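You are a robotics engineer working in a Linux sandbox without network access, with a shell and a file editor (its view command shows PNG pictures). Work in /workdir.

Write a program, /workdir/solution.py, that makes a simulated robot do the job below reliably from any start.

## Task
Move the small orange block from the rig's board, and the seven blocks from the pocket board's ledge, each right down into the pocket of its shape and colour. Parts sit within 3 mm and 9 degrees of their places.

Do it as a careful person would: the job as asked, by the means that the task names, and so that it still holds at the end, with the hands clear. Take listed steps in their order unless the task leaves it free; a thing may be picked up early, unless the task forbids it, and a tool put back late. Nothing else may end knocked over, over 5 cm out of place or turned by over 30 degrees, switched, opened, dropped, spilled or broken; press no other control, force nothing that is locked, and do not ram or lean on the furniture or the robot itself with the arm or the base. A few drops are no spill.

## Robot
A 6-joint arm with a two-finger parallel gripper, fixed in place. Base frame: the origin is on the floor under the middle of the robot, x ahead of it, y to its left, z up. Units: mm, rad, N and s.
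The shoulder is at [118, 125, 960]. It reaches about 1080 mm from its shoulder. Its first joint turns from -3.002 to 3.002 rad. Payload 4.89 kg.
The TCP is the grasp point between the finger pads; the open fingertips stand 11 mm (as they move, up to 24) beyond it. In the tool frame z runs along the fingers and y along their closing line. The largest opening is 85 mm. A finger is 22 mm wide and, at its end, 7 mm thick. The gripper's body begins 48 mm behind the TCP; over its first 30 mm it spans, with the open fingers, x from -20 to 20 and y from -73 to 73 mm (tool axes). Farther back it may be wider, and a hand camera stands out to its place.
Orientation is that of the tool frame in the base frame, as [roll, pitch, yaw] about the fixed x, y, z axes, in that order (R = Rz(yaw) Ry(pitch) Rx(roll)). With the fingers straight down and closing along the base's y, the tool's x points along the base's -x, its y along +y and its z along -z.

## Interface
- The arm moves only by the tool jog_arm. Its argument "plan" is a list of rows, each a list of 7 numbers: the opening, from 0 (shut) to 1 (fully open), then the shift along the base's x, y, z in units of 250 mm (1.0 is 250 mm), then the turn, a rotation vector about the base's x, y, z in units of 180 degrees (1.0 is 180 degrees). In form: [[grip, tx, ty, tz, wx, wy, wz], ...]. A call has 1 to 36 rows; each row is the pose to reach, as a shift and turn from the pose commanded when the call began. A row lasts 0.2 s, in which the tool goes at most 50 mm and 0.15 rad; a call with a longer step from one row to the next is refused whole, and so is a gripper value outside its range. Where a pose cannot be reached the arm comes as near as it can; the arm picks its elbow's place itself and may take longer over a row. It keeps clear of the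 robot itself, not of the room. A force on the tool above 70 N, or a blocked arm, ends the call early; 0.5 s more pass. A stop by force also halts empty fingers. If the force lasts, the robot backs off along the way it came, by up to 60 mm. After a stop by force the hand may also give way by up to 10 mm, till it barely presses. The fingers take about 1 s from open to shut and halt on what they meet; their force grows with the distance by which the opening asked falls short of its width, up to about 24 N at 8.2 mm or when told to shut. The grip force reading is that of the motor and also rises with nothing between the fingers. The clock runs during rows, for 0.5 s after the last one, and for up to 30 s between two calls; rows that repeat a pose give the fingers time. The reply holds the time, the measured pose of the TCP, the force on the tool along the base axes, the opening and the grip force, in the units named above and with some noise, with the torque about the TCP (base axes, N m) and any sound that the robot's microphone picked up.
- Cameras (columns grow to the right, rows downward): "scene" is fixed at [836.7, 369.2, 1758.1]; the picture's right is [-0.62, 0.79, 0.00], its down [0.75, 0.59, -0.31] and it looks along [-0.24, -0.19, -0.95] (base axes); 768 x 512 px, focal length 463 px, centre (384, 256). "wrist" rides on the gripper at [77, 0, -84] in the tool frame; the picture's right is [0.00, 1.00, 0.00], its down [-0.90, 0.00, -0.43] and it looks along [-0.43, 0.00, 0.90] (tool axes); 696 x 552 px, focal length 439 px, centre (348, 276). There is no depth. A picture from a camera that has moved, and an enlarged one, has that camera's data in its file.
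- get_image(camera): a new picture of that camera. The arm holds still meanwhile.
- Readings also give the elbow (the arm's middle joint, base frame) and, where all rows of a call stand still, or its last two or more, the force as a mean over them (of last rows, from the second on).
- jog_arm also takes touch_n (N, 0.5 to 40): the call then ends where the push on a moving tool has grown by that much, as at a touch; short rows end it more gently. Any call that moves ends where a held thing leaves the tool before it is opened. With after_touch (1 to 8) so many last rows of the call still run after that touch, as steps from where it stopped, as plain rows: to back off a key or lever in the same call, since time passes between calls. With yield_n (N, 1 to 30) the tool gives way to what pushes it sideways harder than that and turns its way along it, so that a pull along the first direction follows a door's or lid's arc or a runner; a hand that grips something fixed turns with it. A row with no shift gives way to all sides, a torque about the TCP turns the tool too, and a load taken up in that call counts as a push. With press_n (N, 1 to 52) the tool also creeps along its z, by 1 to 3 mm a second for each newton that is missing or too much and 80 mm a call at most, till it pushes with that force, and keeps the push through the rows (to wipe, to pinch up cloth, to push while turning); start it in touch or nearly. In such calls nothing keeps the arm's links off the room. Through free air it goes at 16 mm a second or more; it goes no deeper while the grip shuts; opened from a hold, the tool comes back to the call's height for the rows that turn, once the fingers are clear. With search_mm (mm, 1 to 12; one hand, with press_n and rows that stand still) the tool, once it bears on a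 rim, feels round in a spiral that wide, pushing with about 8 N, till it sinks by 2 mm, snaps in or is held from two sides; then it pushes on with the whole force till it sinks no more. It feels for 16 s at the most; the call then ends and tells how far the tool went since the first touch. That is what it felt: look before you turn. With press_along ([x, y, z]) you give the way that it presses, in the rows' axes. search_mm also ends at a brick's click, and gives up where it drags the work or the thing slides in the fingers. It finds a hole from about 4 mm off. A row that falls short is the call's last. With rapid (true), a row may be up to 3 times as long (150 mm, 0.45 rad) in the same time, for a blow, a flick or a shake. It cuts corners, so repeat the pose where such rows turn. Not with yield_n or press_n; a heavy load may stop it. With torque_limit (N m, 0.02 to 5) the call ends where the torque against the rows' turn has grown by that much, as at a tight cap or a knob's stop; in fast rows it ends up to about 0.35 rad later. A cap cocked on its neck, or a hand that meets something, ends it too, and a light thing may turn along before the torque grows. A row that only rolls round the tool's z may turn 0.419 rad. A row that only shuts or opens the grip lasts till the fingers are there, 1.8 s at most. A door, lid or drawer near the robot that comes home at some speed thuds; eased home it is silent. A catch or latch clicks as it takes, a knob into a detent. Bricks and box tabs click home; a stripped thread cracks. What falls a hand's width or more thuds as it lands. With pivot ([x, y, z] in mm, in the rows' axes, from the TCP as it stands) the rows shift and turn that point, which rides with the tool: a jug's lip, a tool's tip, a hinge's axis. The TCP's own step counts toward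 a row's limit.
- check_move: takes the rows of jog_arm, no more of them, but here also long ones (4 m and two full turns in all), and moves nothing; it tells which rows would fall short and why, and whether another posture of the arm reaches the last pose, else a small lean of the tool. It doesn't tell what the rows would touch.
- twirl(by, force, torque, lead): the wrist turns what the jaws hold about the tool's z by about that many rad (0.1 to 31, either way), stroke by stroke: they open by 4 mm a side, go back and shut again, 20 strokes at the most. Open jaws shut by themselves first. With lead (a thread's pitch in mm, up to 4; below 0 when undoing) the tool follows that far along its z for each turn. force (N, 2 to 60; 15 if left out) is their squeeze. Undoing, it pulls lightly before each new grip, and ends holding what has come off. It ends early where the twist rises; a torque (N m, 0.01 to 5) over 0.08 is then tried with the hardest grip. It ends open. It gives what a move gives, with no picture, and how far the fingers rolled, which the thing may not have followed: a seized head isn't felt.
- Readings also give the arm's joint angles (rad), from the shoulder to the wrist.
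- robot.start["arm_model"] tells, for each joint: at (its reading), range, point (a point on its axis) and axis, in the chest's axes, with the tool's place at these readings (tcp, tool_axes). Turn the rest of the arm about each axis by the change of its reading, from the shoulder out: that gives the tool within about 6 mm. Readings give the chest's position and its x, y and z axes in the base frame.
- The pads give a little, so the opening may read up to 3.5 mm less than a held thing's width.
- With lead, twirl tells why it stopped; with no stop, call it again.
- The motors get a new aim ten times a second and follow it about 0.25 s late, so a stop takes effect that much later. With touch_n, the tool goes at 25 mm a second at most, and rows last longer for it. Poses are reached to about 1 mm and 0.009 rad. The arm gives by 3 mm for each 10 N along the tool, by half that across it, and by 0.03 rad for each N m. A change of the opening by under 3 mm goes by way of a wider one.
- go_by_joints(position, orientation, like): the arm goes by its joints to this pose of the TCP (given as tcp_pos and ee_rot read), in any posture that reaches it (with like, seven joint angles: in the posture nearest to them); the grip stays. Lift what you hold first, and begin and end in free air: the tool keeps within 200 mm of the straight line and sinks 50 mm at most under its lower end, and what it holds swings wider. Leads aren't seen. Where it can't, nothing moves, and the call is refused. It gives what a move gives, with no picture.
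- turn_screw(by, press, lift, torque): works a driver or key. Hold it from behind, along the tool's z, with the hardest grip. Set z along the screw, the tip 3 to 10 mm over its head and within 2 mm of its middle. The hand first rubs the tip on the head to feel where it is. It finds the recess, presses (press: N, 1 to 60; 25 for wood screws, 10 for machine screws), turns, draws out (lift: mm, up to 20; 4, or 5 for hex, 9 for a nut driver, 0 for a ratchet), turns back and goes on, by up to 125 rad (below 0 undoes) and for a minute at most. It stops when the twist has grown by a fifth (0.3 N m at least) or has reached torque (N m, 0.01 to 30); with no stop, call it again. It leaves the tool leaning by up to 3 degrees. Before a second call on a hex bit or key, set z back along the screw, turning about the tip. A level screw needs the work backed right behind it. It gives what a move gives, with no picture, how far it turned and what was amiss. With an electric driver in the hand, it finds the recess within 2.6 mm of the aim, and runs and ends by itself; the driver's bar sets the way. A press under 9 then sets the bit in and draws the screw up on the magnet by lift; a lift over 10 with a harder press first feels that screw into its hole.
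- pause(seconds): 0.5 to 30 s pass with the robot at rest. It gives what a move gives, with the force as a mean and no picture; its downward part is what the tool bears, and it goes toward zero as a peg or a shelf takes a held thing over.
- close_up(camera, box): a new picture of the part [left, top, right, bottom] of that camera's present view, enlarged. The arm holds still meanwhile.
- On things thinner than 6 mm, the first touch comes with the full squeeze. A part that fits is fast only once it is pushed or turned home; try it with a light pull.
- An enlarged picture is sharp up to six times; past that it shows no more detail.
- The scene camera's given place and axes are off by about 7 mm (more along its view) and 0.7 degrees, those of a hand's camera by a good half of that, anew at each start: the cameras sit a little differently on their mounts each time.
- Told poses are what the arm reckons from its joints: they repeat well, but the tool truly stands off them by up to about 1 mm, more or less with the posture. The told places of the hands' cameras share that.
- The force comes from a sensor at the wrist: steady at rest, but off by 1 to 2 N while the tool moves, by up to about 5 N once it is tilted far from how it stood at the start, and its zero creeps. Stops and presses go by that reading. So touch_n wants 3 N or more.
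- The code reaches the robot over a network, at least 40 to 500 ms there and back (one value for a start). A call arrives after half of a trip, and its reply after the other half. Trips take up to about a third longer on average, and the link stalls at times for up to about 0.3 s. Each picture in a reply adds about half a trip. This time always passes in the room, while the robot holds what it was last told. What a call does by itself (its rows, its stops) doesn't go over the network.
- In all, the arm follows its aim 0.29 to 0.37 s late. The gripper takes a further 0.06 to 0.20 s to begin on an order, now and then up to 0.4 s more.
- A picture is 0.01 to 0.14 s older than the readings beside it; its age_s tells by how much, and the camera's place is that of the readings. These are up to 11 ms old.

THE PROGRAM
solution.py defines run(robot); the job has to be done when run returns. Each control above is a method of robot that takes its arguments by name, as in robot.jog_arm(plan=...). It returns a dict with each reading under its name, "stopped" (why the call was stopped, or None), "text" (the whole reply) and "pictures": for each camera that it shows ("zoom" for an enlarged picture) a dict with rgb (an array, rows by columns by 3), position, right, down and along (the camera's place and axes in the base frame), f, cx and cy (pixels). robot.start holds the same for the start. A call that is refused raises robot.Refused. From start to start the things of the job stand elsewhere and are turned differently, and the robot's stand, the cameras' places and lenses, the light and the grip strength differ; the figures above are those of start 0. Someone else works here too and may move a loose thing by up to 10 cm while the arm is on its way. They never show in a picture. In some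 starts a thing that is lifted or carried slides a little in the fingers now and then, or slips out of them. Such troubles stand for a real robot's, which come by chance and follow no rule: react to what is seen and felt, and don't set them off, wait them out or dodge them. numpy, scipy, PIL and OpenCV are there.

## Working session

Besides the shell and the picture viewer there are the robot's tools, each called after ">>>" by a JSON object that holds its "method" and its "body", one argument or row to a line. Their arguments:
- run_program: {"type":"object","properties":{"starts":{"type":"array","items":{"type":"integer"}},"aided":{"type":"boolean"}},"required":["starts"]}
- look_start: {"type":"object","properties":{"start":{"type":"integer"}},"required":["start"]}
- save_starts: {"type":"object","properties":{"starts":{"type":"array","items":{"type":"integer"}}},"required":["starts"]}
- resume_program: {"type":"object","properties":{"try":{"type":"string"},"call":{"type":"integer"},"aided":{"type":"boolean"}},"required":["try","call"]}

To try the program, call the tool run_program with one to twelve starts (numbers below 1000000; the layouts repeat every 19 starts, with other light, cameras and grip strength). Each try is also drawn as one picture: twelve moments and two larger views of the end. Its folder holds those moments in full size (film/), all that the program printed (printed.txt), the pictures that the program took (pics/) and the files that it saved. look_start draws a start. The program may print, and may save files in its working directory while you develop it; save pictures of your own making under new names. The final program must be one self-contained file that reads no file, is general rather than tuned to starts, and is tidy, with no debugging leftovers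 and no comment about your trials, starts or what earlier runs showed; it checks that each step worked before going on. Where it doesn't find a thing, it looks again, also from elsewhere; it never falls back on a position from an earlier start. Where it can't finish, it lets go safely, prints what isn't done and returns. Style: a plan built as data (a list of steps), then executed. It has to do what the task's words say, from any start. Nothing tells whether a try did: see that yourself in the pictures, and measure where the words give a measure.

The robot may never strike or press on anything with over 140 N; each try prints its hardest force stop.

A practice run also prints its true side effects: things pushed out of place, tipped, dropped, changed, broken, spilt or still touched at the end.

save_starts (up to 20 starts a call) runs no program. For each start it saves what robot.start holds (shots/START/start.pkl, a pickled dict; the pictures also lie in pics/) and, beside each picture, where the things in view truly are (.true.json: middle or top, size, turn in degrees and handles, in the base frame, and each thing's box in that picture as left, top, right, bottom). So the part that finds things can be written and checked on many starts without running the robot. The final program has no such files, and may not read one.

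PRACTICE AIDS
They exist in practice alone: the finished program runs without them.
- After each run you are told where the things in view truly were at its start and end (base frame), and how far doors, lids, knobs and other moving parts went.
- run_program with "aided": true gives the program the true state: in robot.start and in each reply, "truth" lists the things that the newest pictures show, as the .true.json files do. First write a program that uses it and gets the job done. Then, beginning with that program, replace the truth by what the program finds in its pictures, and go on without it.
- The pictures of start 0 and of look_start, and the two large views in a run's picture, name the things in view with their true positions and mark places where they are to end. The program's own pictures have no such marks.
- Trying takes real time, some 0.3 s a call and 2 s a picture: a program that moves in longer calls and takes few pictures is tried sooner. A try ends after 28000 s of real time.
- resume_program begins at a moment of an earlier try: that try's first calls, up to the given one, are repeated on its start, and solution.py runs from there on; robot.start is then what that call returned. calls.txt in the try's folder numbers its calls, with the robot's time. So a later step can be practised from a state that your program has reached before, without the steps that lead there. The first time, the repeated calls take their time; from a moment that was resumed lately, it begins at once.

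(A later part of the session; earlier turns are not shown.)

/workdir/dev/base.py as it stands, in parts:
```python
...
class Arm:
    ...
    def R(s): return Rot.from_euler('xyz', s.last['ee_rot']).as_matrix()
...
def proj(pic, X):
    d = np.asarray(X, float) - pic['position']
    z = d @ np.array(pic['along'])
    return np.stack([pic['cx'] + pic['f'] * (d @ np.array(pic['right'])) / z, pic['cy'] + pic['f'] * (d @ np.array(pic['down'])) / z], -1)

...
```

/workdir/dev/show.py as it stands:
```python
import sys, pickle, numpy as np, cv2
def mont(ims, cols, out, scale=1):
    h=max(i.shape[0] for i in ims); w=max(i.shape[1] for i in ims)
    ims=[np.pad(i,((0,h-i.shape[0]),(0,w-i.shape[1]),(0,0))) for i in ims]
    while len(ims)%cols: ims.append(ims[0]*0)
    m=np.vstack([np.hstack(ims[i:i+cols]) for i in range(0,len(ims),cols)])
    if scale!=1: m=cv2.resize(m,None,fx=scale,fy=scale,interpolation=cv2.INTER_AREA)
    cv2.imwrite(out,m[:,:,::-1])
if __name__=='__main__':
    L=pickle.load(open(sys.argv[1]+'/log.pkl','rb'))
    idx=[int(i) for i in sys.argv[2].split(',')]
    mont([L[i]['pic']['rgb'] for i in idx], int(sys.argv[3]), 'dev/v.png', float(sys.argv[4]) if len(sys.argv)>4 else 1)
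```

View /workdir/dev/v.png

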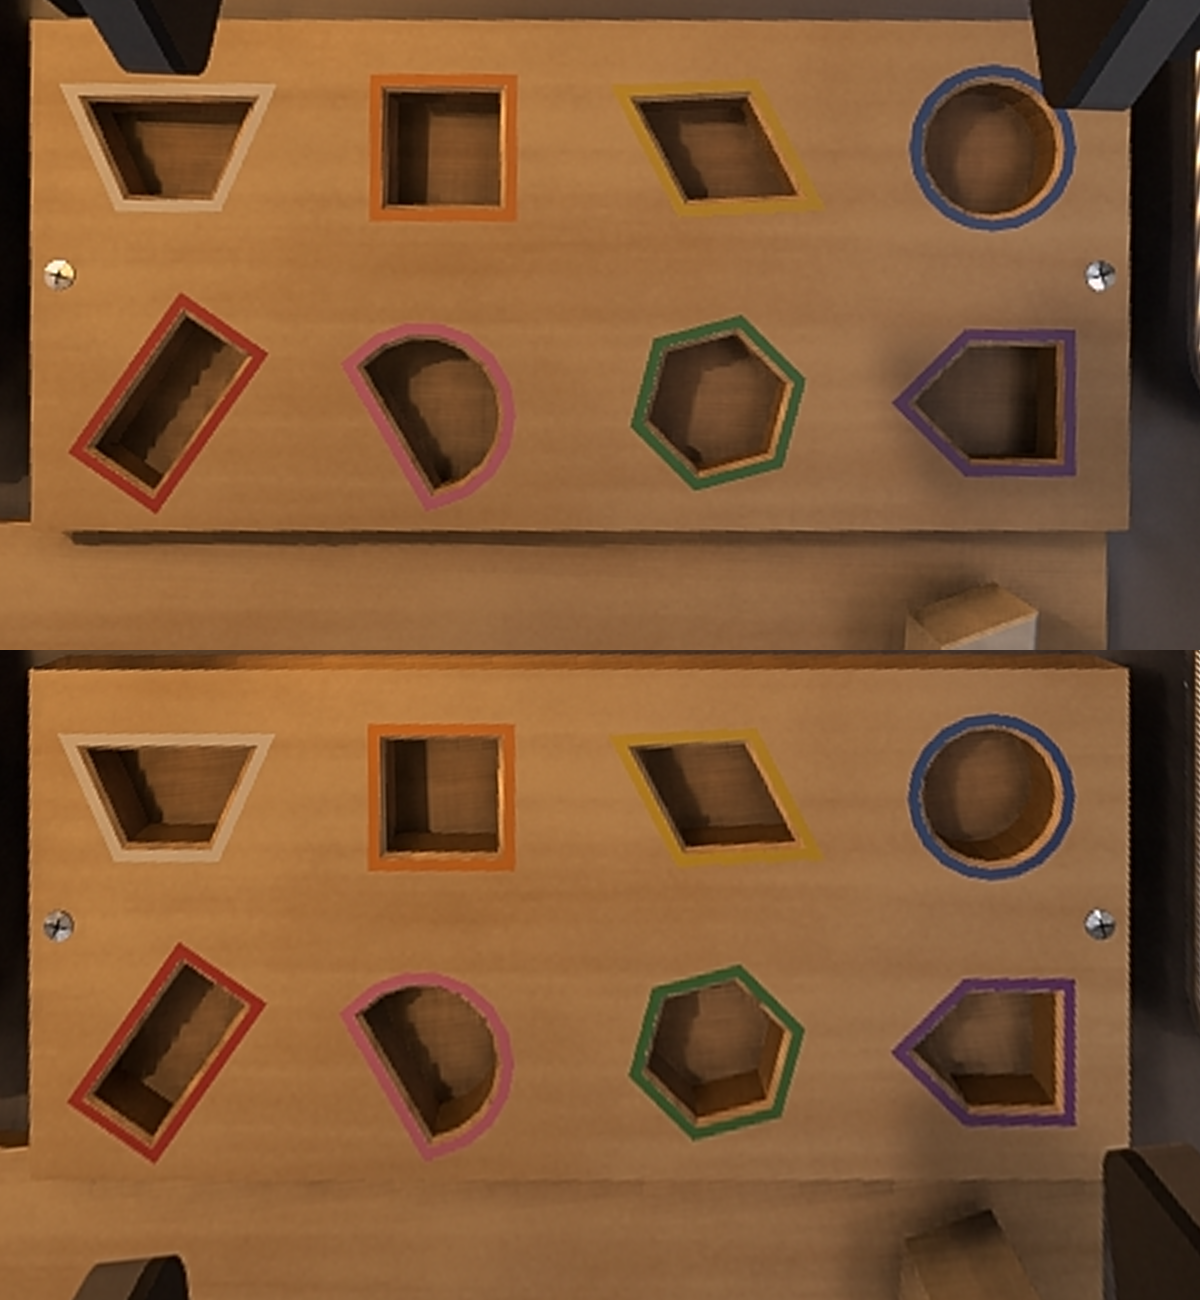

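```bash
cd /workdir; cat > dev/t1.py <<'E'
import sys, json; sys.path.insert(0,'dev')
from base import *
from show import mont
np.set_printoptions(suppress=True)
L=pickle.load(open('runs/003_start0/log.pkl','rb'))
print(L[0]['out']['text'], L[0]['out']['taken']); print(L[1]['out']['text'])
def rect(pic,B,a,z,s=5,W=240,H=130):
    u,v=np.meshgrid((np.arange(int(W*s))+.5)/s-W/2,H/2-(np.arange(int(H*s))+.5)/s)
    X=np.stack([B[0]+u*np.cos(a)-v*np.sin(a),B[1]+u*np.sin(a)+v*np.cos(a),0*u+z],-1)
    m=(proj(pic,X)-.5).astype(np.float32)
    return cv2.remap(pic['rgb'],m[...,0],m[...,1],cv2.INTER_CUBIC)
T=rect(L[4]['pic'],[742,341],-np.pi/4,780,.5,212,96)
ims=[]
for s in range(19):
    d=pickle.load(open(f'shots/{s}/start.pkl','rb'))
    p=d['pictures']['wrist']; R=Rot.from_euler('xyz',d['ee_rot']).as_matrix()
    sc=d['pictures']['scene']
    best=(-1,)
    for a in np.radians(np.arange(-60,-30,1.5)):
        im=rect(sc,[600,400],a,780,.5,800,700)
        r=cv2.matchTemplate(cv2.cvtColor(im,cv2.COLOR_RGB2GRAY),cv2.cvtColor(T,cv2.COLOR_RGB2GRAY),cv2.TM_CCOEFF_NORMED)
        _,m,_,loc=cv2.minMaxLoc(r)
        if m>best[0]: best=(m,a,loc)
    m,a,loc=best
    u=(loc[0]+T.shape[1]/2)*2-400; v=350-(loc[1]+T.shape[0]/2)*2
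    B=[600+u*np.cos(a)-v*np.sin(a),400+u*np.sin(a)+v*np.cos(a)]
    print(s,np.round(R.T@(p['position']-d['tcp_pos']),1), np.round(R.T@p['right'],3), np.round(R.T@p['along'],3), round(m,2), np.round(np.degrees(a),1), np.round(B))
    ims.append(rect(sc,B,a,780,1.5,250,130))
mont(ims,4,'dev/v.png')
E
python3 dev/t1.py
```

```text
taken 
3.00 times; it has an f, cx and cy of its own
0 [ 76.1   0.7 -85. ] [-0.     1.    -0.002] [-0.43   0.001  0.903] 0.84 -45.0 [744. 329.]
1 [ 75.7  -0.2 -85.4] [-0.001  1.     0.   ] [-0.429 -0.001  0.903] 0.86 -45.0 [620. 372.]
2 [ 77.2   0.8 -85.2] [0.001 1.    0.001] [-0.429 -0.001  0.903] 0.85 -45.0 [600. 403.]
3 [ 75.9   0.7 -85.2] [0.001 1.    0.001] [-0.431 -0.     0.902] 0.8 -45.0 [678. 478.]
4 [ 75.7  -0.6 -85.4] [ 0.001  1.    -0.   ] [-0.43   0.001  0.903] 0.84 -45.0 [661. 277.]
5 [ 76.2  -0.2 -85.2] [-0.001  1.    -0.001] [-0.43   0.001  0.903] 0.82 -45.0 [768. 452.]
6 [ 77.7   0.5 -85.3] [ 0.002  1.    -0.002] [-0.432  0.002  0.902] 0.78 -45.0 [668. 329.]
7 [ 76.5   0.9 -85.2] [-0.001  1.     0.001] [-0.43  -0.001  0.903] 0.77 -45.0 [683. 339.]
8 [ 76.3   0.6 -84.9] [0.002 1.    0.   ] [-0.431  0.     0.902] 0.77 -45.0 [691. 369.]
9 [ 77.5  -0.6 -85.1] [0.001 1.    0.001] [-0.431 -0.001  0.902] 0.83 -45.0 [669. 413.]
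10 [ 77.   -0.9 -85. ] [-0.001  1.    -0.   ] [-0.43  -0.     0.903] 0.83 -45.0 [569. 386.]
11 [ 76.   -0.5 -85.2] [-0.001  1.     0.001] [-0.429 -0.001  0.903] 0.8 -45.0 [628. 442.]
12 [ 77.7  -0.2 -85.1] [-0.001  1.    -0.   ] [-0.432 -0.     0.902] 0.85 -45.0 [739. 329.]
13 [ 77.3   0.8 -85.2] [-0.002  1.     0.001] [-0.431 -0.001  0.902] 0.77 -45.0 [662. 341.]
14 [ 77.    1.1 -85.1] [-0.     1.     0.001] [-0.432 -0.001  0.902] 0.78 -45.0 [675. 339.]
15 [ 76.   -0.1 -85.2] [-0.002  1.     0.001] [-0.43  -0.002  0.903] 0.85 -45.0 [584. 486.]
16 [ 76.2   0.4 -85. ] [ 0.     1.    -0.001] [-0.43   0.001  0.903] 0.82 -45.0 [630. 345.]
17 [ 75.7  -0.1 -85.5] [-0.001  1.    -0.002] [-0.431  0.001  0.902] 0.81 -46.5 [708. 508.]
18 [ 75.6   0.1 -85.2] [-0.     1.     0.002] [-0.431 -0.002  0.902] 0.86 -45.0 [739. 417.]
```

View /workdir/dev/v.png

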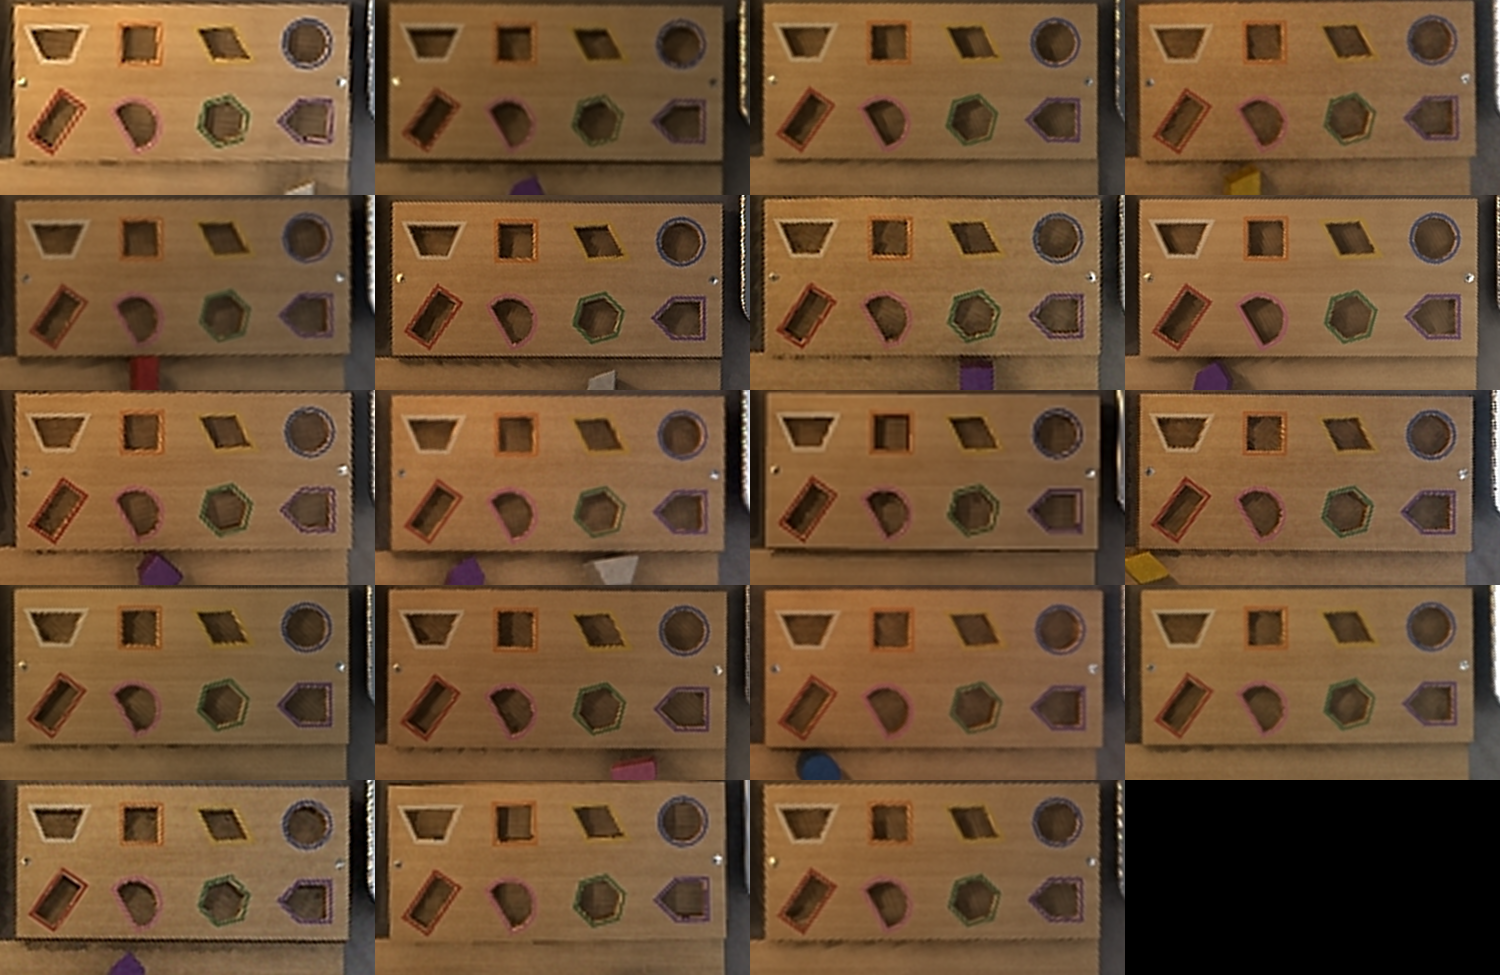

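```bash
cd /workdir
cat > dev/kin.py <<'E'
import numpy as np, cv2, pickle, time, os
from scipy.spatial.transform import Rotation as Rot
UP = np.array([0.0, 0.0, 1.0])

def unit(v):
    v = np.asarray(v, float)
    return v / np.linalg.norm(v, axis=-1, keepdims=True)

def turn(w):
    return cv2.Rodrigues(np.asarray(w, float))[0]

def rotvec(R):
    return Rot.from_matrix(R).as_rotvec()

def pose(R=None, p=(0, 0, 0)):
    T = np.eye(4)
    if R is not None:
        T[:3, :3] = R
    T[:3, 3] = p
    return T

def inv(T):
    return pose(T[:3, :3].T, -T[:3, :3].T @ T[:3, 3])

def apply(T, X):
    return np.asarray(X, float) @ T[:3, :3].T + T[:3, 3]

def hand_R(azimuth, pitch=0.0):
    c, s = np.cos(azimuth), np.sin(azimuth)
    return np.array([[c, s, 0], [s, -c, 0], [0, 0, -1.0]]) @ turn([0, pitch, 0])

class Kinematics:
    def __init__(self, start):
        m = start['arm_model']
        P, A = np.array(m['point'], float), np.array(m['axis'], float)
        side = A[1]
        flat = lambda v: np.linalg.norm(v - (v @ side) * side)
        self.base = np.array(start['chest position']) + P[0]
        self.upper, self.fore = flat(P[3] - P[1]), flat(P[4] - P[3])
        self.offset = (P[5] - P[0]) @ side
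        self.neck = np.linalg.norm(P[6] - P[5] - ((P[6] - P[5]) @ A[6]) * A[6])
        self.length = (np.array(m['tcp']) - P[5]) @ A[6]
        self.range = np.array(m['range'])

    def frame(self, p, z):
        W = p - self.length * z - self.base
        q1 = np.arctan2(W[1], W[0]) - np.arcsin(min(1.0, self.offset / np.hypot(W[0], W[1])))
        side = np.array([-np.sin(q1), np.cos(q1), 0.0])
        return W, side, unit(np.cross(z, side))

    def roll(self, T):
        z = T[:3, 2]
        _, _, u = self.frame(T[:3, 3], z)
        return np.arctan2(np.cross(-u, T[:3, 0]) @ z, -u @ T[:3, 0])

    def with_roll(self, p, z, roll):
        x = turn(z * roll) @ -self.frame(p, z)[2]
        return pose(np.column_stack([x, np.cross(z, x), z]), p)

    def spare(self, T):
        W, side, u = self.frame(T[:3, 3], T[:3, 2])
        return self.upper + self.fore - np.linalg.norm(W - self.neck * u - self.offset * side)

class Arm:
    def __init__(s, robot):
        s.r = robot; s.last = robot.start; s.grip = min(1, robot.start['width'] / 85); s.log = []
        s.kin = Kinematics(robot.start)
    @property
    def T(s): return pose(Rot.from_euler('xyz', s.last['ee_rot']).as_matrix(), s.last['tcp_pos'])
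    def go(s, T, grip=None, hold=2, **kw):
        if grip is not None: s.grip = grip
        A = s.T; k = s.kin
        r0, r1 = k.roll(A), k.roll(T)
        ang = np.arccos(np.clip(A[:3, 2] @ T[:3, 2], -1, 1))
        n = int(max(1, np.ceil(np.linalg.norm(T[:3, 3] - A[:3, 3]) / 45)))
        while True:
            path = [A] + [k.with_roll(A[:3, 3] + f * (T[:3, 3] - A[:3, 3]), unit(A[:3, 2] + f * (T[:3, 2] - A[:3, 2])), r0 + f * (r1 - r0)) for f in np.arange(1, n + 1) / n]
            if max(np.linalg.norm(rotvec(a[:3, :3].T @ b[:3, :3])) for a, b in zip(path, path[1:])) < 0.14: break
            n += 1
        while len(path) > 1:
            A, part, path = path[0], path[1:21], path[min(20, len(path) - 1):]
            rows = [[s.grip, *((B[:3, 3] - A[:3, 3]) / 250), *(rotvec(B[:3, :3] @ A[:3, :3].T) / np.pi)] for B in part]
            if len(path) == 1: rows += [rows[-1]] * hold
            s.last = s.r.jog_arm(plan=[[float(v) for v in r] for r in rows], **kw)
            if s.last['stopped']: print('STOP', s.last['stopped']); break
        return s.last
    def snap(s, tag, box=None, cam='wrist'):
        o = s.r.get_image(camera=cam) if box is None else s.r.close_up(camera=cam, box=[int(b) for b in box])
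        pic = list(o['pictures'].values())[0]
        s.log.append(dict(tag=tag, pic=pic, box=box, out={k: v for k, v in o.items() if k != 'pictures'}, last={k: v for k, v in s.last.items() if k != 'pictures'}))
        return pic
    def save(s): pickle.dump(s.log, open('log.pkl', 'wb'))

def proj(pic, X):
    d = np.asarray(X, float) - pic['position']
    z = d @ np.array(pic['along'])
    return np.stack([pic['cx'] + pic['f'] * (d @ np.array(pic['right'])) / z, pic['cy'] + pic['f'] * (d @ np.array(pic['down'])) / z], -1)

def back(pic, uv, z):
    uv = np.asarray(uv, float)
    r = np.array(pic['along']) + (uv[..., :1] - pic['cx']) / pic['f'] * np.array(pic['right']) + (uv[..., 1:] - pic['cy']) / pic['f'] * np.array(pic['down'])
    return np.array(pic['position']) + r * ((z - pic['position'][2]) / r[..., 2:])
E
cat > dev/e2.py <<'E'
def run(robot):
    a = Arm(robot); k = a.kin
    np.set_printoptions(suppress=True, precision=3)
    print(vars(k))
    B = np.array([569, 386, 780.])
    sc = robot.start['pictures']['scene']
    def show(T, tag):
        o = a.last
        e = inv(T) @ a.T
        print(tag, 'err', a.T[:3, 3] - T[:3, 3], rotvec(e[:3, :3]), 'roll', round(k.roll(a.T), 3), o['joint angles'], 'spare', round(k.spare(T)), o['force'], o['width'], o['time_s'])
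    a.go(pose(hand_R(np.pi * 1.25), [B[0] - 100, B[1] - 100, 1000]))
    for i, (az, pitch, d) in enumerate([(225, 0, 230), (225, 25, 230), (225, -25, 250), (135, 0, 230), (70, 0, 230), (135, 25, 230), (315, 0, 230), (380, 0, 230), (315, 25, 230), (225, 0, 330), (225, 0, 190)]):
        R = hand_R(np.radians(az), np.radians(pitch))
        T = pose(R, B - d * (R @ np.array([-0.30, 0, 0.954])) - R @ np.array([77, 0, -85]))
        a.go(T); show(T, i)
        a.last = robot.pause(seconds=0.5); show(T, 'p')
        pic = a.snap(f'cal{i}')
        print('   cam in tool', apply(inv(a.T), pic['position']))
    # hand seen from the scene camera
    c = np.array(sc['position'])
    for i, (az, pitch, g) in enumerate([(225, 0, 1), (135, -80, 1), (135, 80, .35)]):
        T = pose(hand_R(np.radians(az), np.radians(pitch)), [c[0] + 60, c[1] - 60, 1100])
        if i: T = T @ pose(turn([0, 0, np.pi / 2 * (i == 1)]))
        a.go(T, grip=g, hold=5); show(T, 'hand')
        u = proj(sc, apply(T, [0, 0, -110]))
        a.snap(f'hand{i}', [max(0,u[0] - 192), max(0,u[1] - 128), u[0] + 192, u[1] + 128], 'scene')
    T = pose(hand_R(np.radians(225)), [B[0], B[1], 900])
    a.go(T, grip=0.3, hold=5); a.snap('fing'); show(T, 'f')
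    a.go(T, grip=0.0, hold=5); a.snap('fing0'); show(T, 'f')
    T = pose(hand_R(np.radians(225)), [B[0], B[1], 815])
    a.go(T); show(T, 'down')
    T = pose(hand_R(np.radians(225)), [B[0], B[1], 795])
    a.go(T, hold=0, touch_n=4); show(T, 'touch'); print(a.last['text'])
    a.last = robot.pause(seconds=0.5); print(a.last['text'])
    a.go(pose(None, [0, 0, 5]) @ a.T); print(a.last['text'])
    a.go(pose(None, [0, 0, 100]) @ a.T)
    a.save()
E
cat dev/kin.py dev/e2.py > solution.py
```

```text
(no output)
```

>>> {"method": "run_program", "body": {
  "starts": [10],
  "aided": true
}}

```text
start 10: the program ran to its end; ended at 87 s after 53 calls; force stops 0; side effects: none; picture: runs/004_start10/film.png
truly, at the start (base frame, mm): small orange block middle [532.0, 559.0, 833.0], turned -99.0 degrees; green six-sided block middle [263.0, 418.0, 773.0], turned 66.0 degrees; blue round block middle [383.0, 482.0, 779.0], turned -152.0 degrees; red oblong block middle [336.0, 380.0, 773.0], turned -98.0 degrees; yellow diamond block middle [363.0, 344.0, 773.0], turned -134.0 degrees; purple five-sided block middle [390.0, 302.0, 773.0], turned -167.0 degrees; white tapered block middle [325.0, 304.0, 773.0], turned 131.0 degrees; pink half-round block middle [524.0, 192.0, 773.0], turned 19.0 degrees; black hex nut middle [179.0, 698.0, 767.0], turned -25.0 degrees; undersize washer middle [206.0, 670.0, 765.0], turned -45.0 degrees; thin hex bolt middle [147.0, 725.0, 768.0], turned 33.0 degrees; blue goods tray middle [191.0, 714.0, 771.0], turned -45.0 degrees; large washer middle [233.0, 700.0, 765.0], turned -45.0 degrees; long hex bolt middle [176.0, 757.0, 769.0], turned 55.0 degrees; pen middle [53.0, 831.0, 765.0], turned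 -49.0 degrees; clear lot key middle [181.0, 844.0, 804.0], slid to -0.0 (shut 0.0, open 4.0)
truly, at the end (base frame, mm): small orange block middle [532.0, 559.0, 833.0], turned -99.0 degrees; green six-sided block middle [263.0, 418.0, 773.0], turned 66.0 degrees; blue round block middle [383.0, 482.0, 779.0], turned -152.0 degrees; red oblong block middle [336.0, 380.0, 773.0], turned -98.0 degrees; yellow diamond block middle [363.0, 344.0, 773.0], turned -134.0 degrees; purple five-sided block middle [390.0, 302.0, 773.0], turned -167.0 degrees; white tapered block middle [325.0, 304.0, 773.0], turned 131.0 degrees; pink half-round block middle [524.0, 192.0, 773.0], turned 19.0 degrees; red reject tray middle [464.0, 518.0, 774.0], turned -45.0 degrees; flat digital scale middle [771.0, 290.0, 769.0], turned -45.0 degrees; green pass tray middle [409.0, 572.0, 774.0], turned -45.0 degrees; flat digital scale tare button middle [749.0, 190.0, 779.0], slid to -0.0 (shut 0.0, open 2.0); orange loom wire middle [685.0, 661.0, 836.0]; black loom wire middle [679.0, 665.0, 835.0]; yellow loom wire middle [693.0, 661.0, 834.0]; short hex bolt middle [482.0, 704.0, 826.0], turned 148.0 degrees
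truly, parts that move: clear lot key slides from 0 (shut) to 4 (open) mm: -0 at the start, -0 to -0 on the way, -0 at the end; flat digital scale tare button slides from 0 (shut) to 2 (open) mm: -0 at the start, -0 to -0 on the way, -0 at the end
 -0.   ] roll -0.437 [0.349, -0.051, 0.0, 1.728, 1.679, 1.573, -0.438] spare 287 [0.5, 0.1, -0.4] 85.1 53.1
hand err [ 0.7 -0.1 -0.2] [ 0.375 -0.246  1.131] roll -2.035 [0.759, 0.038, 0.0, 1.93, 2.004, 2.543, -2.033] spare 371 [-0.3, 1.5, -1.2] 85.1 59.0
hand err [-0.8 -0.4 -0.4] [-0.    -0.    -0.003] roll 0.158 [-0.033, 0.387, 0.0, 1.482, 0.534, 0.831, 0.157] spare 213 [-2.7, -1.1, -1.1] 30.1 72.3
f err [ 0.2 -0.1  0.4] [-0.007 -0.002  0.007] roll -0.344 [0.435, 0.456, 0.0, 1.648, 2.103, 1.564, -0.344] spare 262 [0.0, 0.0, 0.5] 25.9 78.0
f err [0.2 0.1 0.5] [ 0.002  0.007 -0.002] roll -0.349 [0.44, 0.459, 0.0, 1.641, 2.094, 1.576, -0.347] spare 262 [-0.6, -0.3, 0.0] 0.0 80.0
down err [-0.2  0.2 -0.4] [ 0.002 -0.002 -0.002] roll -0.349 [0.438, 0.574, 0.0, 1.723, 2.299, 1.573, -0.349] spare 284 [-0.1, 0.1, 0.1] 0.0 81.6
STOP stopped in row 1: the force on the tool changed by as much as was asked; the commanded pose now lies on the row's line, as far along as the tool got
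touch err [0.2 0.2 5.5] [ 0.002 -0.    -0.002] roll -0.349 [0.438, 0.599, 0.0, 1.728, 2.328, 1.573, -0.349] spare 287 [-0.3, -0.5, 1.2] 0.0 83.2
time_s: 83.2
tcp_pos: [569.2, 386.2, 800.5]
ee_rot: [-3.14, 0.0, -2.354]
force: [-0.3, -0.5, 1.2]
torque: [-0.01, 0.02, 0.02]
width: 0.0
finger_force: 27.4
joint angles: [0.438, 0.599, 0.0, 1.728, 2.328, 1.573, -0.349]
elbow: [274.2, 108.0, 1311.0]
joints allow a turn about the tool's z of: [3.316, -2.618]
chest position: [0.1, 0.1, 960.0]
chest axes: [[1.0, 0.0, 0.0], [0.0, 1.0, 0.0], [0.0, 0.0, 1.0]]
stopped in row 1: the force on the tool changed by as much as was asked; the commanded pose now lies on the row's line, as far along as the tool got
time_s: 84.3
tcp_pos: [569.2, 386.2, 800.5]
ee_rot: [-3.14, 0.0, -2.354]
force: [-0.3, -0.2, 0.4]
mean force: [-0.21, -0.14, 0.57]
torque: [0.0, -0.04, 0.02]
width: 0.0
finger_force: 27.7
joint angles: [0.438, 0.599, 0.0, 1.728, 2.328, 1.573, -0.349]
elbow: [274.2, 108.0, 1311.0]
chest position: [0.1, 0.1, 960.0]
chest axes: [[1.0, 0.0, 0.0], [0.0, 1.0, 0.0], [0.0, 0.0, 1.0]]
time_s: 85.5
tcp_pos: [569.0, 386.3, 805.4]
ee_rot: [-3.14, 0.0, -2.354]
force: [-0.1, 0.5, 0.2]
mean force: [0.04, 0.27, 0.05]
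torque: [-0.07, 0.0, -0.02]
width: 0.0
finger_force: 28.0
joint angles: [0.438, 0.59, 0.0, 1.726, 2.318, 1.573, -0.349]
elbow: [271.2, 107.1, 1313.0]
joints allow a turn about the tool's z of: [3.316, -2.618]
chest position: [0.1, 0.1, 960.0]
chest axes: [[1.0, 0.0, 0.0], [0.0, 1.0, 0.0], [0.0, 0.0, 1.0]]
```

```bash
cd /workdir; head -38 runs/004_start10/printed.txt | cut -c1-200; python3 dev/show.py runs/004_start10 11,12,13,14,15,0 3 0.7
```

```text
{'base': array([ 60.1,   0.1, 960. ]), 'upper': np.float64(425.0330485227171), 'fore': np.float64(392.01297455595466), 'offset': np.float64(134.00958), 'neck': np.float64(99.96705878037221), 'length':
       [-1.658,  1.955],
       [ 0.   ,  0.   ],
       [ 0.035,  2.862],
       [-1.152,  4.765],
       [-2.967,  2.967],
       [-3.054,  3.054]])}
0 err [-0.457  0.143  0.48 ] [ 0.002 -0.    -0.   ] roll -0.343 [0.443, 0.456, 0.0, 1.607, 2.063, 1.573, -0.342] spare 249 [0.1, -0.3, -0.3] 85.1 5.3
p err [-0.457  0.243  0.48 ] [ 0.002 -0.    -0.   ] roll -0.343 [0.443, 0.456, 0.0, 1.607, 2.063, 1.573, -0.342] spare 249 [-0.1, 0.0, -0.3] 85.1 6.4
   cam in tool [ 77.499  -0.686 -85.099]
1 err [-0.296  0.504 -0.145] [0.001 0.004 0.002] roll -0.248 [0.511, 0.848, 0.0, 0.934, 1.358, 1.688, -0.248] spare 88 [-0.8, 0.6, 0.3] 85.1 8.7
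p err [-0.196  0.504 -0.045] [0.001 0.002 0.002] roll -0.248 [0.511, 0.848, 0.0, 0.934, 1.358, 1.688, -0.248] spare 88 [-0.9, 0.7, 0.9] 85.1 9.7
   cam in tool [ 77.69   -0.621 -84.859]
2 err [ 0.89  -0.91   0.037] [-0.004 -0.002 -0.   ] roll -0.436 [0.312, 0.201, 0.0, 2.149, 2.744, 1.374, -0.435] spare 427 [-0.2, -0.4, -0.6] 85.1 12.3
p err [ 0.89  -0.91  -0.063] [-0.004  0.    -0.   ] roll -0.436 [0.312, 0.202, 0.0, 2.149, 2.742, 1.374, -0.435] spare 427 [-0.1, -0.6, -0.8] 85.1 13.4
   cam in tool [ 77.564  -0.097 -85.341]
3 err [-1.157  0.357 -0.22 ] [ 0.002 -0.004  0.   ] roll 1.214 [0.428, 0.442, 0.0, 1.63, 2.07, 1.574, 1.215] spare 256 [-0.1, -0.4, 0.1] 85.1 17.0
p err [-1.057  0.257 -0.12 ] [ 0.002 -0.004  0.   ] roll 1.214 [0.428, 0.442, 0.0, 1.63, 2.072, 1.574, 1.213] spare 256 [-0.2, -0.2, -0.5] 85.1 18.1
   cam in tool [ 76.522  -0.646 -85.206]
4 err [ 0.836  0.118 -0.12 ] [-0.004  0.    -0.   ] roll 2.348 [0.429, 0.426, 0.0, 1.655, 2.082, 1.573, 2.347] spare 263 [0.4, -0.1, -0.3] 85.1 21.1
p err [ 0.836  0.218 -0.12 ] [-0.004  0.    -0.001] roll 2.348 [0.429, 0.426, 0.0, 1.655, 2.082, 1.573, 2.347] spare 263 [-0.1, 0.0, -0.7] 85.1 22.2
   cam in tool [ 75.594  -0.081 -85.401]
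5 err [-0.496 -0.304 -0.145] [0.005 0.004 0.001] roll 0.945 [0.206, 0.553, 0.0, 1.491, 1.789, 1.21, 0.946] spare 217 [-0.9, -0.6, 0.6] 85.1 25.2
p err [-0.596 -0.204 -0.145] [0.005 0.004 0.001] roll 0.945 [0.206, 0.553, 0.0, 1.491, 1.789, 1.21, 0.946] spare 217 [-0.9, -0.6, 0.8] 85.1 26.3
   cam in tool [ 76.751  -0.658 -85.335]
6 err [-0.143  0.543  0.38 ] [-0.004  0.    -0.001] roll -1.907 [0.45, 0.438, 0.0, 1.632, 2.066, 1.573, -1.908] spare 258 [0.2, -0.6, 0.3] 85.1 32.8
p err [-0.043  0.543  0.38 ] [-0.004  0.    -0.001] roll -1.907 [0.45, 0.438, 0.0, 1.632, 2.066, 1.573, -1.908] spare 258 [0.3, 0.3, -0.1] 85.1 33.9
   cam in tool [ 77.498   1.122 -85.197]
7 err [-0.282 -0.464  0.18 ] [ 0.001 -0.005  0.004] roll -3.049 [0.438, 0.424, 0.0, 1.655, 2.073, 1.569, -3.051] spare 264 [-0.2, 0.4, -0.5] 85.1 36.9
p err [-0.282 -0.464  0.08 ] [ 0.001 -0.005  0.004] roll -3.049 [0.438, 0.424, 0.0, 1.655, 2.073, 1.569, -3.049] spare 264 [0.1, 0.1, -0.2] 85.1 38.0
   cam in tool [ 76.36    0.66  -85.083]
8 err [ 1.196  0.204 -0.445] [-0.     0.006 -0.003] roll -1.669 [0.7, 0.494, 0.0, 1.679, 2.213, 2.011, -1.67] spare 271 [0.2, 0.6, -0.1] 85.1 41.0
p err [ 1.196  0.204 -0.445] [ 0.001  0.004 -0.005] roll -1.672 [0.698, 0.494, 0.0, 1.679, 2.213, 2.009, -1.67] spare 271 [0.4, 0.6, -0.5] 85.1 42.1
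   cam in tool [ 77.175   0.883 -84.915]
9 err [-0.744 -0.144 -0.02 ] [ 0.002 -0.003 -0.   ] roll -0.36 [0.426, 0.3, 0.0, 1.567, 1.871, 1.571, -0.36] spare 236 [0.1, 0.1, -0.6] 85.1 45.7
p err [-0.744 -0.144 -0.12 ] [ 0.002 -0.003 -0.   ] roll -0.36 [0.426, 0.3, 0.0, 1.567, 1.871, 1.571, -0.36] spare 236 [0.0, 0.5, -0.2] 85.1 46.8
   cam in tool [ 77.598  -0.474 -85.033]
10 err [ 0.058 -0.442  0.04 ] [ 0.002 -0.    -0.   ] roll -0.338 [0.449, 0.525, 0.0, 1.609, 2.135, 1.573, -0.339] spare 250 [0.0, -0.1, 0.3] 85.1 48.8
```

View /workdir/dev/v.png

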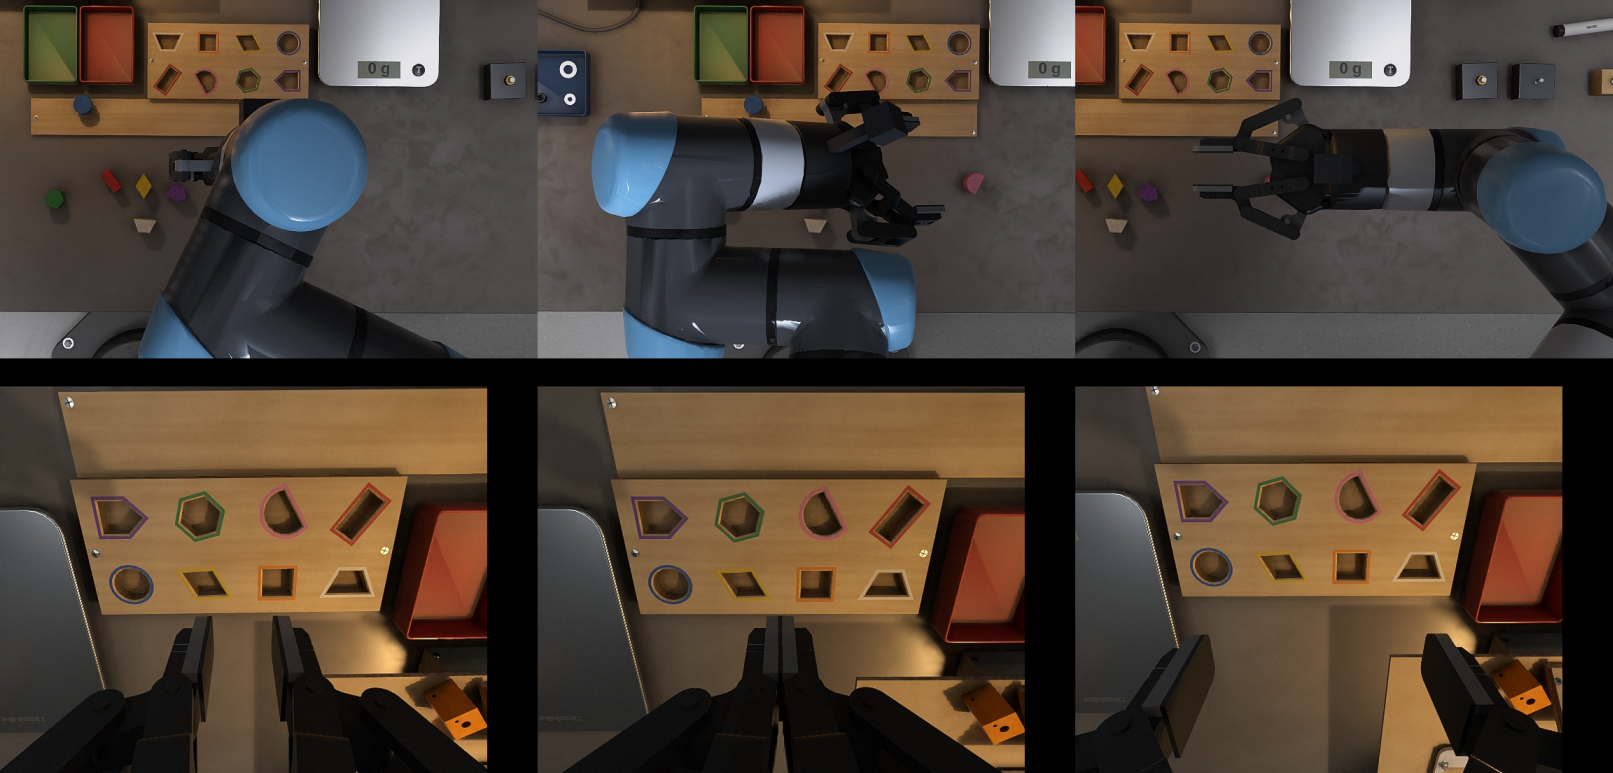

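```bash
cd /workdir; mkdir -p src; cat > src/a_geom.py <<'E'
import numpy as np
import cv2
from scipy.optimize import least_squares
from scipy.spatial.transform import Rotation

UP = np.array([0.0, 0.0, 1.0])
deg = np.radians


# ---------------------------------------------------------------- geometry

def unit(v):
    v = np.asarray(v, float)
    return v / np.maximum(np.linalg.norm(v, axis=-1, keepdims=True), 1e-12)


def turn(w):
    return cv2.Rodrigues(np.asarray(w, float))[0]


def rotvec(R):
    return Rotation.from_matrix(R).as_rotvec()


def pose(R=None, p=(0, 0, 0)):
    T = np.eye(4)
    T[:3, :3] = np.eye(3) if R is None else R
    T[:3, 3] = p
    return T


def flat_pose(x, y, z, yaw):
    return pose(turn(UP * yaw), (x, y, z))


def shifted(T, by):
    return pose(T[:3, :3], T[:3, 3] + by)


def nudged(T, d):
    """T shifted by d[:3] and turned about its own origin by d[3:]."""
    return pose(turn(d[3:]) @ T[:3, :3], T[:3, 3] + d[:3])


def inv(T):
    return pose(T[:3, :3].T, -T[:3, :3].T @ T[:3, 3])


def apply(T, X):
    return np.asarray(X, float) @ T[:3, :3].T + T[:3, 3]


def yaw_of(T):
    return np.arctan2(T[1, 0], T[0, 0])


def angle(a, b):
    return np.arccos(np.clip(np.dot(a, b), -1, 1))


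def level(points, z=0.0):
    points = np.asarray(points, float)
    return np.concatenate([points[..., :2], np.full(points.shape[:-1] + (1,), z)], -1)


def side_normals(outline):
    d = np.roll(outline, -1, 0) - outline
    return unit(np.column_stack([d[:, 1], -d[:, 0]]))


def grown(outline, by):
    """A convex outline with each side moved outward."""
    n = side_normals(outline)
    m = np.roll(n, 1, 0)
    return outline + by * (n + m) / (1 + np.sum(n * m, 1, keepdims=True))


def arc(radius, first, last, count):
    a = deg(np.linspace(first, last, count))
    return radius * np.column_stack([np.cos(a), np.sin(a)])


def rectangle(x0, x1, y0, y1):
    return np.array([(x0, y0), (x1, y0), (x1, y1), (x0, y1)], float)


def pieces(a, b, spacing):
    """Midpoints and vectors of the equal pieces of the segment from a to b."""
    n = max(1, round(np.linalg.norm(b - a) / spacing))
    return a + np.outer((np.arange(n) + 0.5) / n, b - a), np.tile((b - a) / n, (n, 1))
E
cat > dev/calib0.py <<'E'
import sys, pickle; sys.path.insert(0,'src'); sys.path.insert(0,'dev')
from a_geom import *
from show import mont
np.set_printoptions(suppress=True, precision=3, linewidth=160)
SH = {
 'orange': (rectangle(-11,11,-11,11), (-27.5,25.5,0), (200,105,35)),
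 'green': (arc(14,0,300,6), (27.5,-25.5,15), (60,105,50)),
 'blue': (arc(13,0,345,24), (82.5,25.5,0), (65,75,110)),
 'red': (rectangle(-16,16,-7,7), (-82.5,-25.5,55), (160,55,35)),
 'yellow': (np.array([(18,0),(0,11.5),(-18,0),(0,-11.5)],float), (27.5,25.5,-30), (180,130,40)),
 'purple': (np.array([(-11,-13),(11,-13),(11,4),(0,15),(-11,4)],float), (82.5,-25.5,90), (95,55,90)),
 'white': (np.array([(-16,-9),(16,-9),(8,9),(-8,9)],float), (-82.5,25.5,180), (200,160,115)),
 'pink': (arc(15,-19.47,199.47,15)-(0,5), (-27.5,-25.5,-60), (180,90,85)),
}
WOOD=(175,122,68)
class View:
    def __init__(s,pic,mount=np.eye(4)):
        s.rgb=pic['rgb']; s.f=pic['f']; s.c=np.array([pic['cx'],pic['cy']])-.5
        U,_,V=np.linalg.svd(np.column_stack([pic['right'],pic['down'],pic['along']]))
        s.told=pose(U@V,pic['position']); s.T=s.told@mount
        s.log=np.log(s.rgb.astype(np.float32)+10)
    def project(s,X,T=None):
        T=s.T if T is None else T
        Y=(np.asarray(X,float)-T[:3,3])@T[:3,:3]
        return s.c+s.f*Y[...,:2]/Y[...,2:]
    def plan_view(s,T,w,h,res):
        u,v=np.meshgrid((np.arange(int(w/res))+.5)*res-w/2,(np.arange(int(h/res))+.5)*res-h/2)
        m=s.project(apply(T,np.stack([u,v,0*u],-1))).astype(np.float32)
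        return cv2.remap(s.rgb,m,None,cv2.INTER_LINEAR)
def sample(img,uv):
    sh=uv.shape[:-1]
    return cv2.remap(img,uv.reshape(sh[0],-1,2).astype(np.float32),None,cv2.INTER_LINEAR,borderMode=cv2.BORDER_REPLICATE)
def template(res):
    k=4; w,h=216,98
    im=np.full((int(h/res)*k,int(w/res)*k,3),WOOD,np.uint8)
    for o,(x,y,a),col in SH.values():
        for g,c in ((3.6,col),(1.2,tuple(int(.5*v) for v in WOOD))):
            P=apply(flat_pose(x,y,0,deg(a)),level(grown(o,g)))[:,:2]
            cv2.fillPoly(im,[np.round(((P+(w/2,h/2))/res*k-.5)*16).astype(np.int32)],c,shift=4)
    return cv2.resize(im,None,fx=1/k,fy=1/k,interpolation=cv2.INTER_AREA)
def match(view,T,w,h,res):
    t=template(res); im=view.plan_view(T,w,h,res)
    _,m,_,loc=cv2.minMaxLoc(cv2.matchTemplate(im,t,cv2.TM_CCOEFF_NORMED))
    d=(np.array(loc)+np.array(t.shape[1::-1])/2)*res-(w/2,h/2)
    return m,T@pose(None,(*d,0))
def rim_points():
    P,D,C,N=[],[],[],[]
    for name,(o,(x,y,a),col) in SH.items():
        O=apply(flat_pose(x,y,0,deg(a)),level(grown(o,3.6)))
        for i,(p,q) in enumerate(zip(O,np.roll(O,-1,0))):
            m,d=pieces(p,q,2.5)
            if len(m)>3: m,d=m[1:-1],d[1:-1]
            P+=list(m); D+=list(d); C+=[np.log(np.array(WOOD)+10.)-np.log(np.array(col)+10.)]*len(m); N+=[(name,i)]*len(m)
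    return np.array(P),np.cross(unit(D),UP),np.array(C),N
RP,RN,RC,RNAME=rim_points()
def rim_edges(view,B,reach):
    uv=view.project(apply(B,RP)); n=view.project(apply(B,RP+RN))-uv
    t=unit(view.project(apply(B,RP+np.cross(UP,RN)))-uv)
    nn=np.column_stack([t[:,1],-t[:,0]]); sc=np.sum(n*nn,1); nn=nn*np.sign(sc)[:,None]; sc=abs(sc)
    s=np.arange(-reach,reach+.01,.1)
    img=cv2.GaussianBlur(view.log,(0,0),max(.6,.2*np.median(sc)))
    pr=np.einsum('psc,pc->ps',sample(img,uv[:,None]+s[None,:,None]*(nn*sc[:,None])[:,None]),RC/np.sum(RC**2,1,keepdims=True))
    g=(pr[:,6:]-pr[:,:-6]); s=s[3:-3]
    i=np.clip(g.argmax(1),1,len(s)-2); r=np.arange(len(i))
    a,b,c=g[r,i-1],g[r,i],g[r,i+1]
    off=s[i]+.1*np.clip((a-c)/(2*(a-2*b+c)-1e-9),-1,1)
    H,W=view.rgb.shape[:2]
    ok=(b>.15)&(b<1.5)&(uv>4).all(1)&(uv<(W-5,H-5)).all(1)
    return ok,uv+(off*sc)[:,None]*nn,nn/sc[:,None]
def pnp(view,B):
    for reach in (3,2,1.2):
        ok,q,n=rim_edges(view,B,reach)
        f=lambda d: np.sum((view.project(apply(nudged(B,d),RP[ok]))-q[ok])*n[ok],1)
        r=least_squares(f,np.zeros(6),loss='cauchy',f_scale=reach/8,x_scale=[1,1,1,.01,.01,.01])
        B=nudged(B,r.x)
    return B,ok,q,n,r.fun
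if __name__=='__main__':
    L=pickle.load(open('runs/004_start10/log.pkl','rb'))
    B0=flat_pose(569,386,780,deg(-45))
    V=[];obs=[]
    for l in L[:11]:
        v=View(l['pic']); m,B=match(v,B0,280,160,1)
        B,ok,q,n,res=pnp(v,B)
        print(round(m,2),B[:3,3],np.degrees(rotvec(B[:3,:3])),ok.mean().round(2),np.median(abs(res)).round(3))
        V.append(v);obs.append((ok,q,n))
    def solve(idx):
        def f(x):
            M=nudged(np.eye(4),x[:6]); B=flat_pose(*x[6:])
            return np.concatenate([np.sum((V[i].project(apply(B,RP[obs[i][0]]),V[i].told@M)-obs[i][1][obs[i][0]])*obs[i][2][obs[i][0]],1) for i in idx])
        r=least_squares(f,[0]*6+[569,386,780,deg(-45)],loss='soft_l1',f_scale=.3,x_scale=[1,1,1,.01,.01,.01,1,1,1,.01])
        print(idx,r.x[:3],np.degrees(r.x[3:6]),r.x[6:9],np.degrees(r.x[9]).round(2),np.median(abs(r.fun)).round(3))
        return r.x
    for idx in ([0,1,3,6],[0,1,2,3,6],[3,5,6,8],[1,2,4,6,10]): solve(idx)
    x=solve(list(range(11)))
    M=nudged(np.eye(4),x[:6]); B=flat_pose(*x[6:])
    acc={}
    for v in V:
        v.T=v.told@M; Bi,ok,q,n,res=pnp(v,B); print(Bi[:3,3]-B[:3,3],np.degrees(rotvec(Bi[:3,:3]@B[:3,:3].T)))
        for nm,r in zip([a for a,o in zip(RNAME,ok) if o],res): acc.setdefault(nm,[]).append(-r)
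    for name in SH: print(name,np.array([np.median(acc[k]) for k in sorted(acc) if k[0]==name]).round(2))
    pickle.dump((M,B),open('dev/cal10.pkl','wb'))
E
python3 dev/calib0.py
```

```text
0.83 [570.736 384.619 777.422] [  0.296  -0.409 -44.888] 1.0 0.101
0.8 [570.599 384.738 776.623] [ -0.012  -0.191 -44.791] 1.0 0.11
0.85 [570.134 384.272 778.506] [  0.236  -0.391 -45.022] 1.0 0.111
0.56 [568.912 381.983 777.599] [  0.075   0.123 -44.885] 0.96 0.093
0.83 [566.482 382.582 777.558] [ -0.256   0.577 -44.96 ] 1.0 0.088
0.81 [569.004 382.052 776.62 ] [ -0.154  -0.071 -44.797] 1.0 0.099
0.62 [567.745 386.277 777.643] [  0.389   0.053 -44.93 ] 0.92 0.089
0.83 [565.95  384.5   777.354] [  0.031   0.592 -44.94 ] 1.0 0.086
0.72 [567.54  386.501 776.479] [  0.437   0.276 -44.788] 1.0 0.088
0.86 [570.839 384.359 779.114] [  0.433  -0.341 -44.872] 1.0 0.114
0.78 [570.523 384.957 776.671] [  0.257  -0.383 -44.874] 1.0 0.079
[0, 1, 3, 6] [ 0.202 -1.622 -0.32 ] [0.095 0.144 0.688] [568.354 384.135 776.99 ] -45.49 0.114
[0, 1, 2, 3, 6] [ 0.097 -1.198 -0.161] [0.204 0.244 0.141] [568.351 384.142 776.918] -44.93 0.12
[3, 5, 6, 8] [ 0.065 -1.435 -0.04 ] [0.169 0.234 0.129] [568.262 384.247 776.625] -44.92 0.116
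[1, 2, 4, 6, 10] [ 0.037 -1.081 -0.337] [0.244 0.268 0.108] [568.272 384.116 776.879] -44.89 0.114
[0, 1, 2, 3, 4, 5, 6, 7, 8, 9, 10] [-0.038 -1.037 -0.223] [0.258 0.265 0.223] [568.282 384.164 776.852] -45.01 0.132
[ 0.195 -0.172  0.013] [ 0.209 -0.062  0.037]
[ 0.012 -0.081  0.094] [-0.088  0.17  -0.003]
[-0.22  -0.182  0.242] [ 0.123 -0.035  0.026]
[0.012 0.067 0.145] [0.476 0.051 0.029]
[-0.026 -0.057  0.105] [ 0.117  0.171 -0.038]
[0.064 0.168 0.108] [ 0.218 -0.014 -0.014]
[ 0.085 -0.138  0.21 ] [-0.021 -0.058 -0.016]
[-0.03  -0.054 -0.085] [ 0.01   0.165 -0.019]
[-0.075  0.058 -0.014] [ 0.123  0.099 -0.006]
[-0.351 -0.37   1.57 ] [ 0.273 -0.024  0.041]
[ 0.246  0.15  -0.685] [ 0.132 -0.013  0.043]
orange [0.07 0.14 0.1  0.03]
green [-0.    0.    0.06  0.02  0.   -0.  ]
blue [-0.06 -0.05 -0.06 -0.04 -0.   -0.02 -0.09  0.   -0.07  0.01 -0.01 -0.   -0.05 -0.04 -0.01 -0.08 -0.03 -0.05 -0.07 -0.07 -0.08 -0.03  0.01 -0.04]
red [ 0.14  0.02  0.07 -0.1 ]
yellow [ 0.    0.1   0.04 -0.03]
purple [0.01 0.04 0.06 0.06 0.08]
white [0.11 0.05 0.23 0.22]
pink [-0.03  0.01 -0.02  0.07 -0.06  0.08  0.11  0.08  0.04 -0.01  0.01 -0.    0.05 -0.02  0.25]
```

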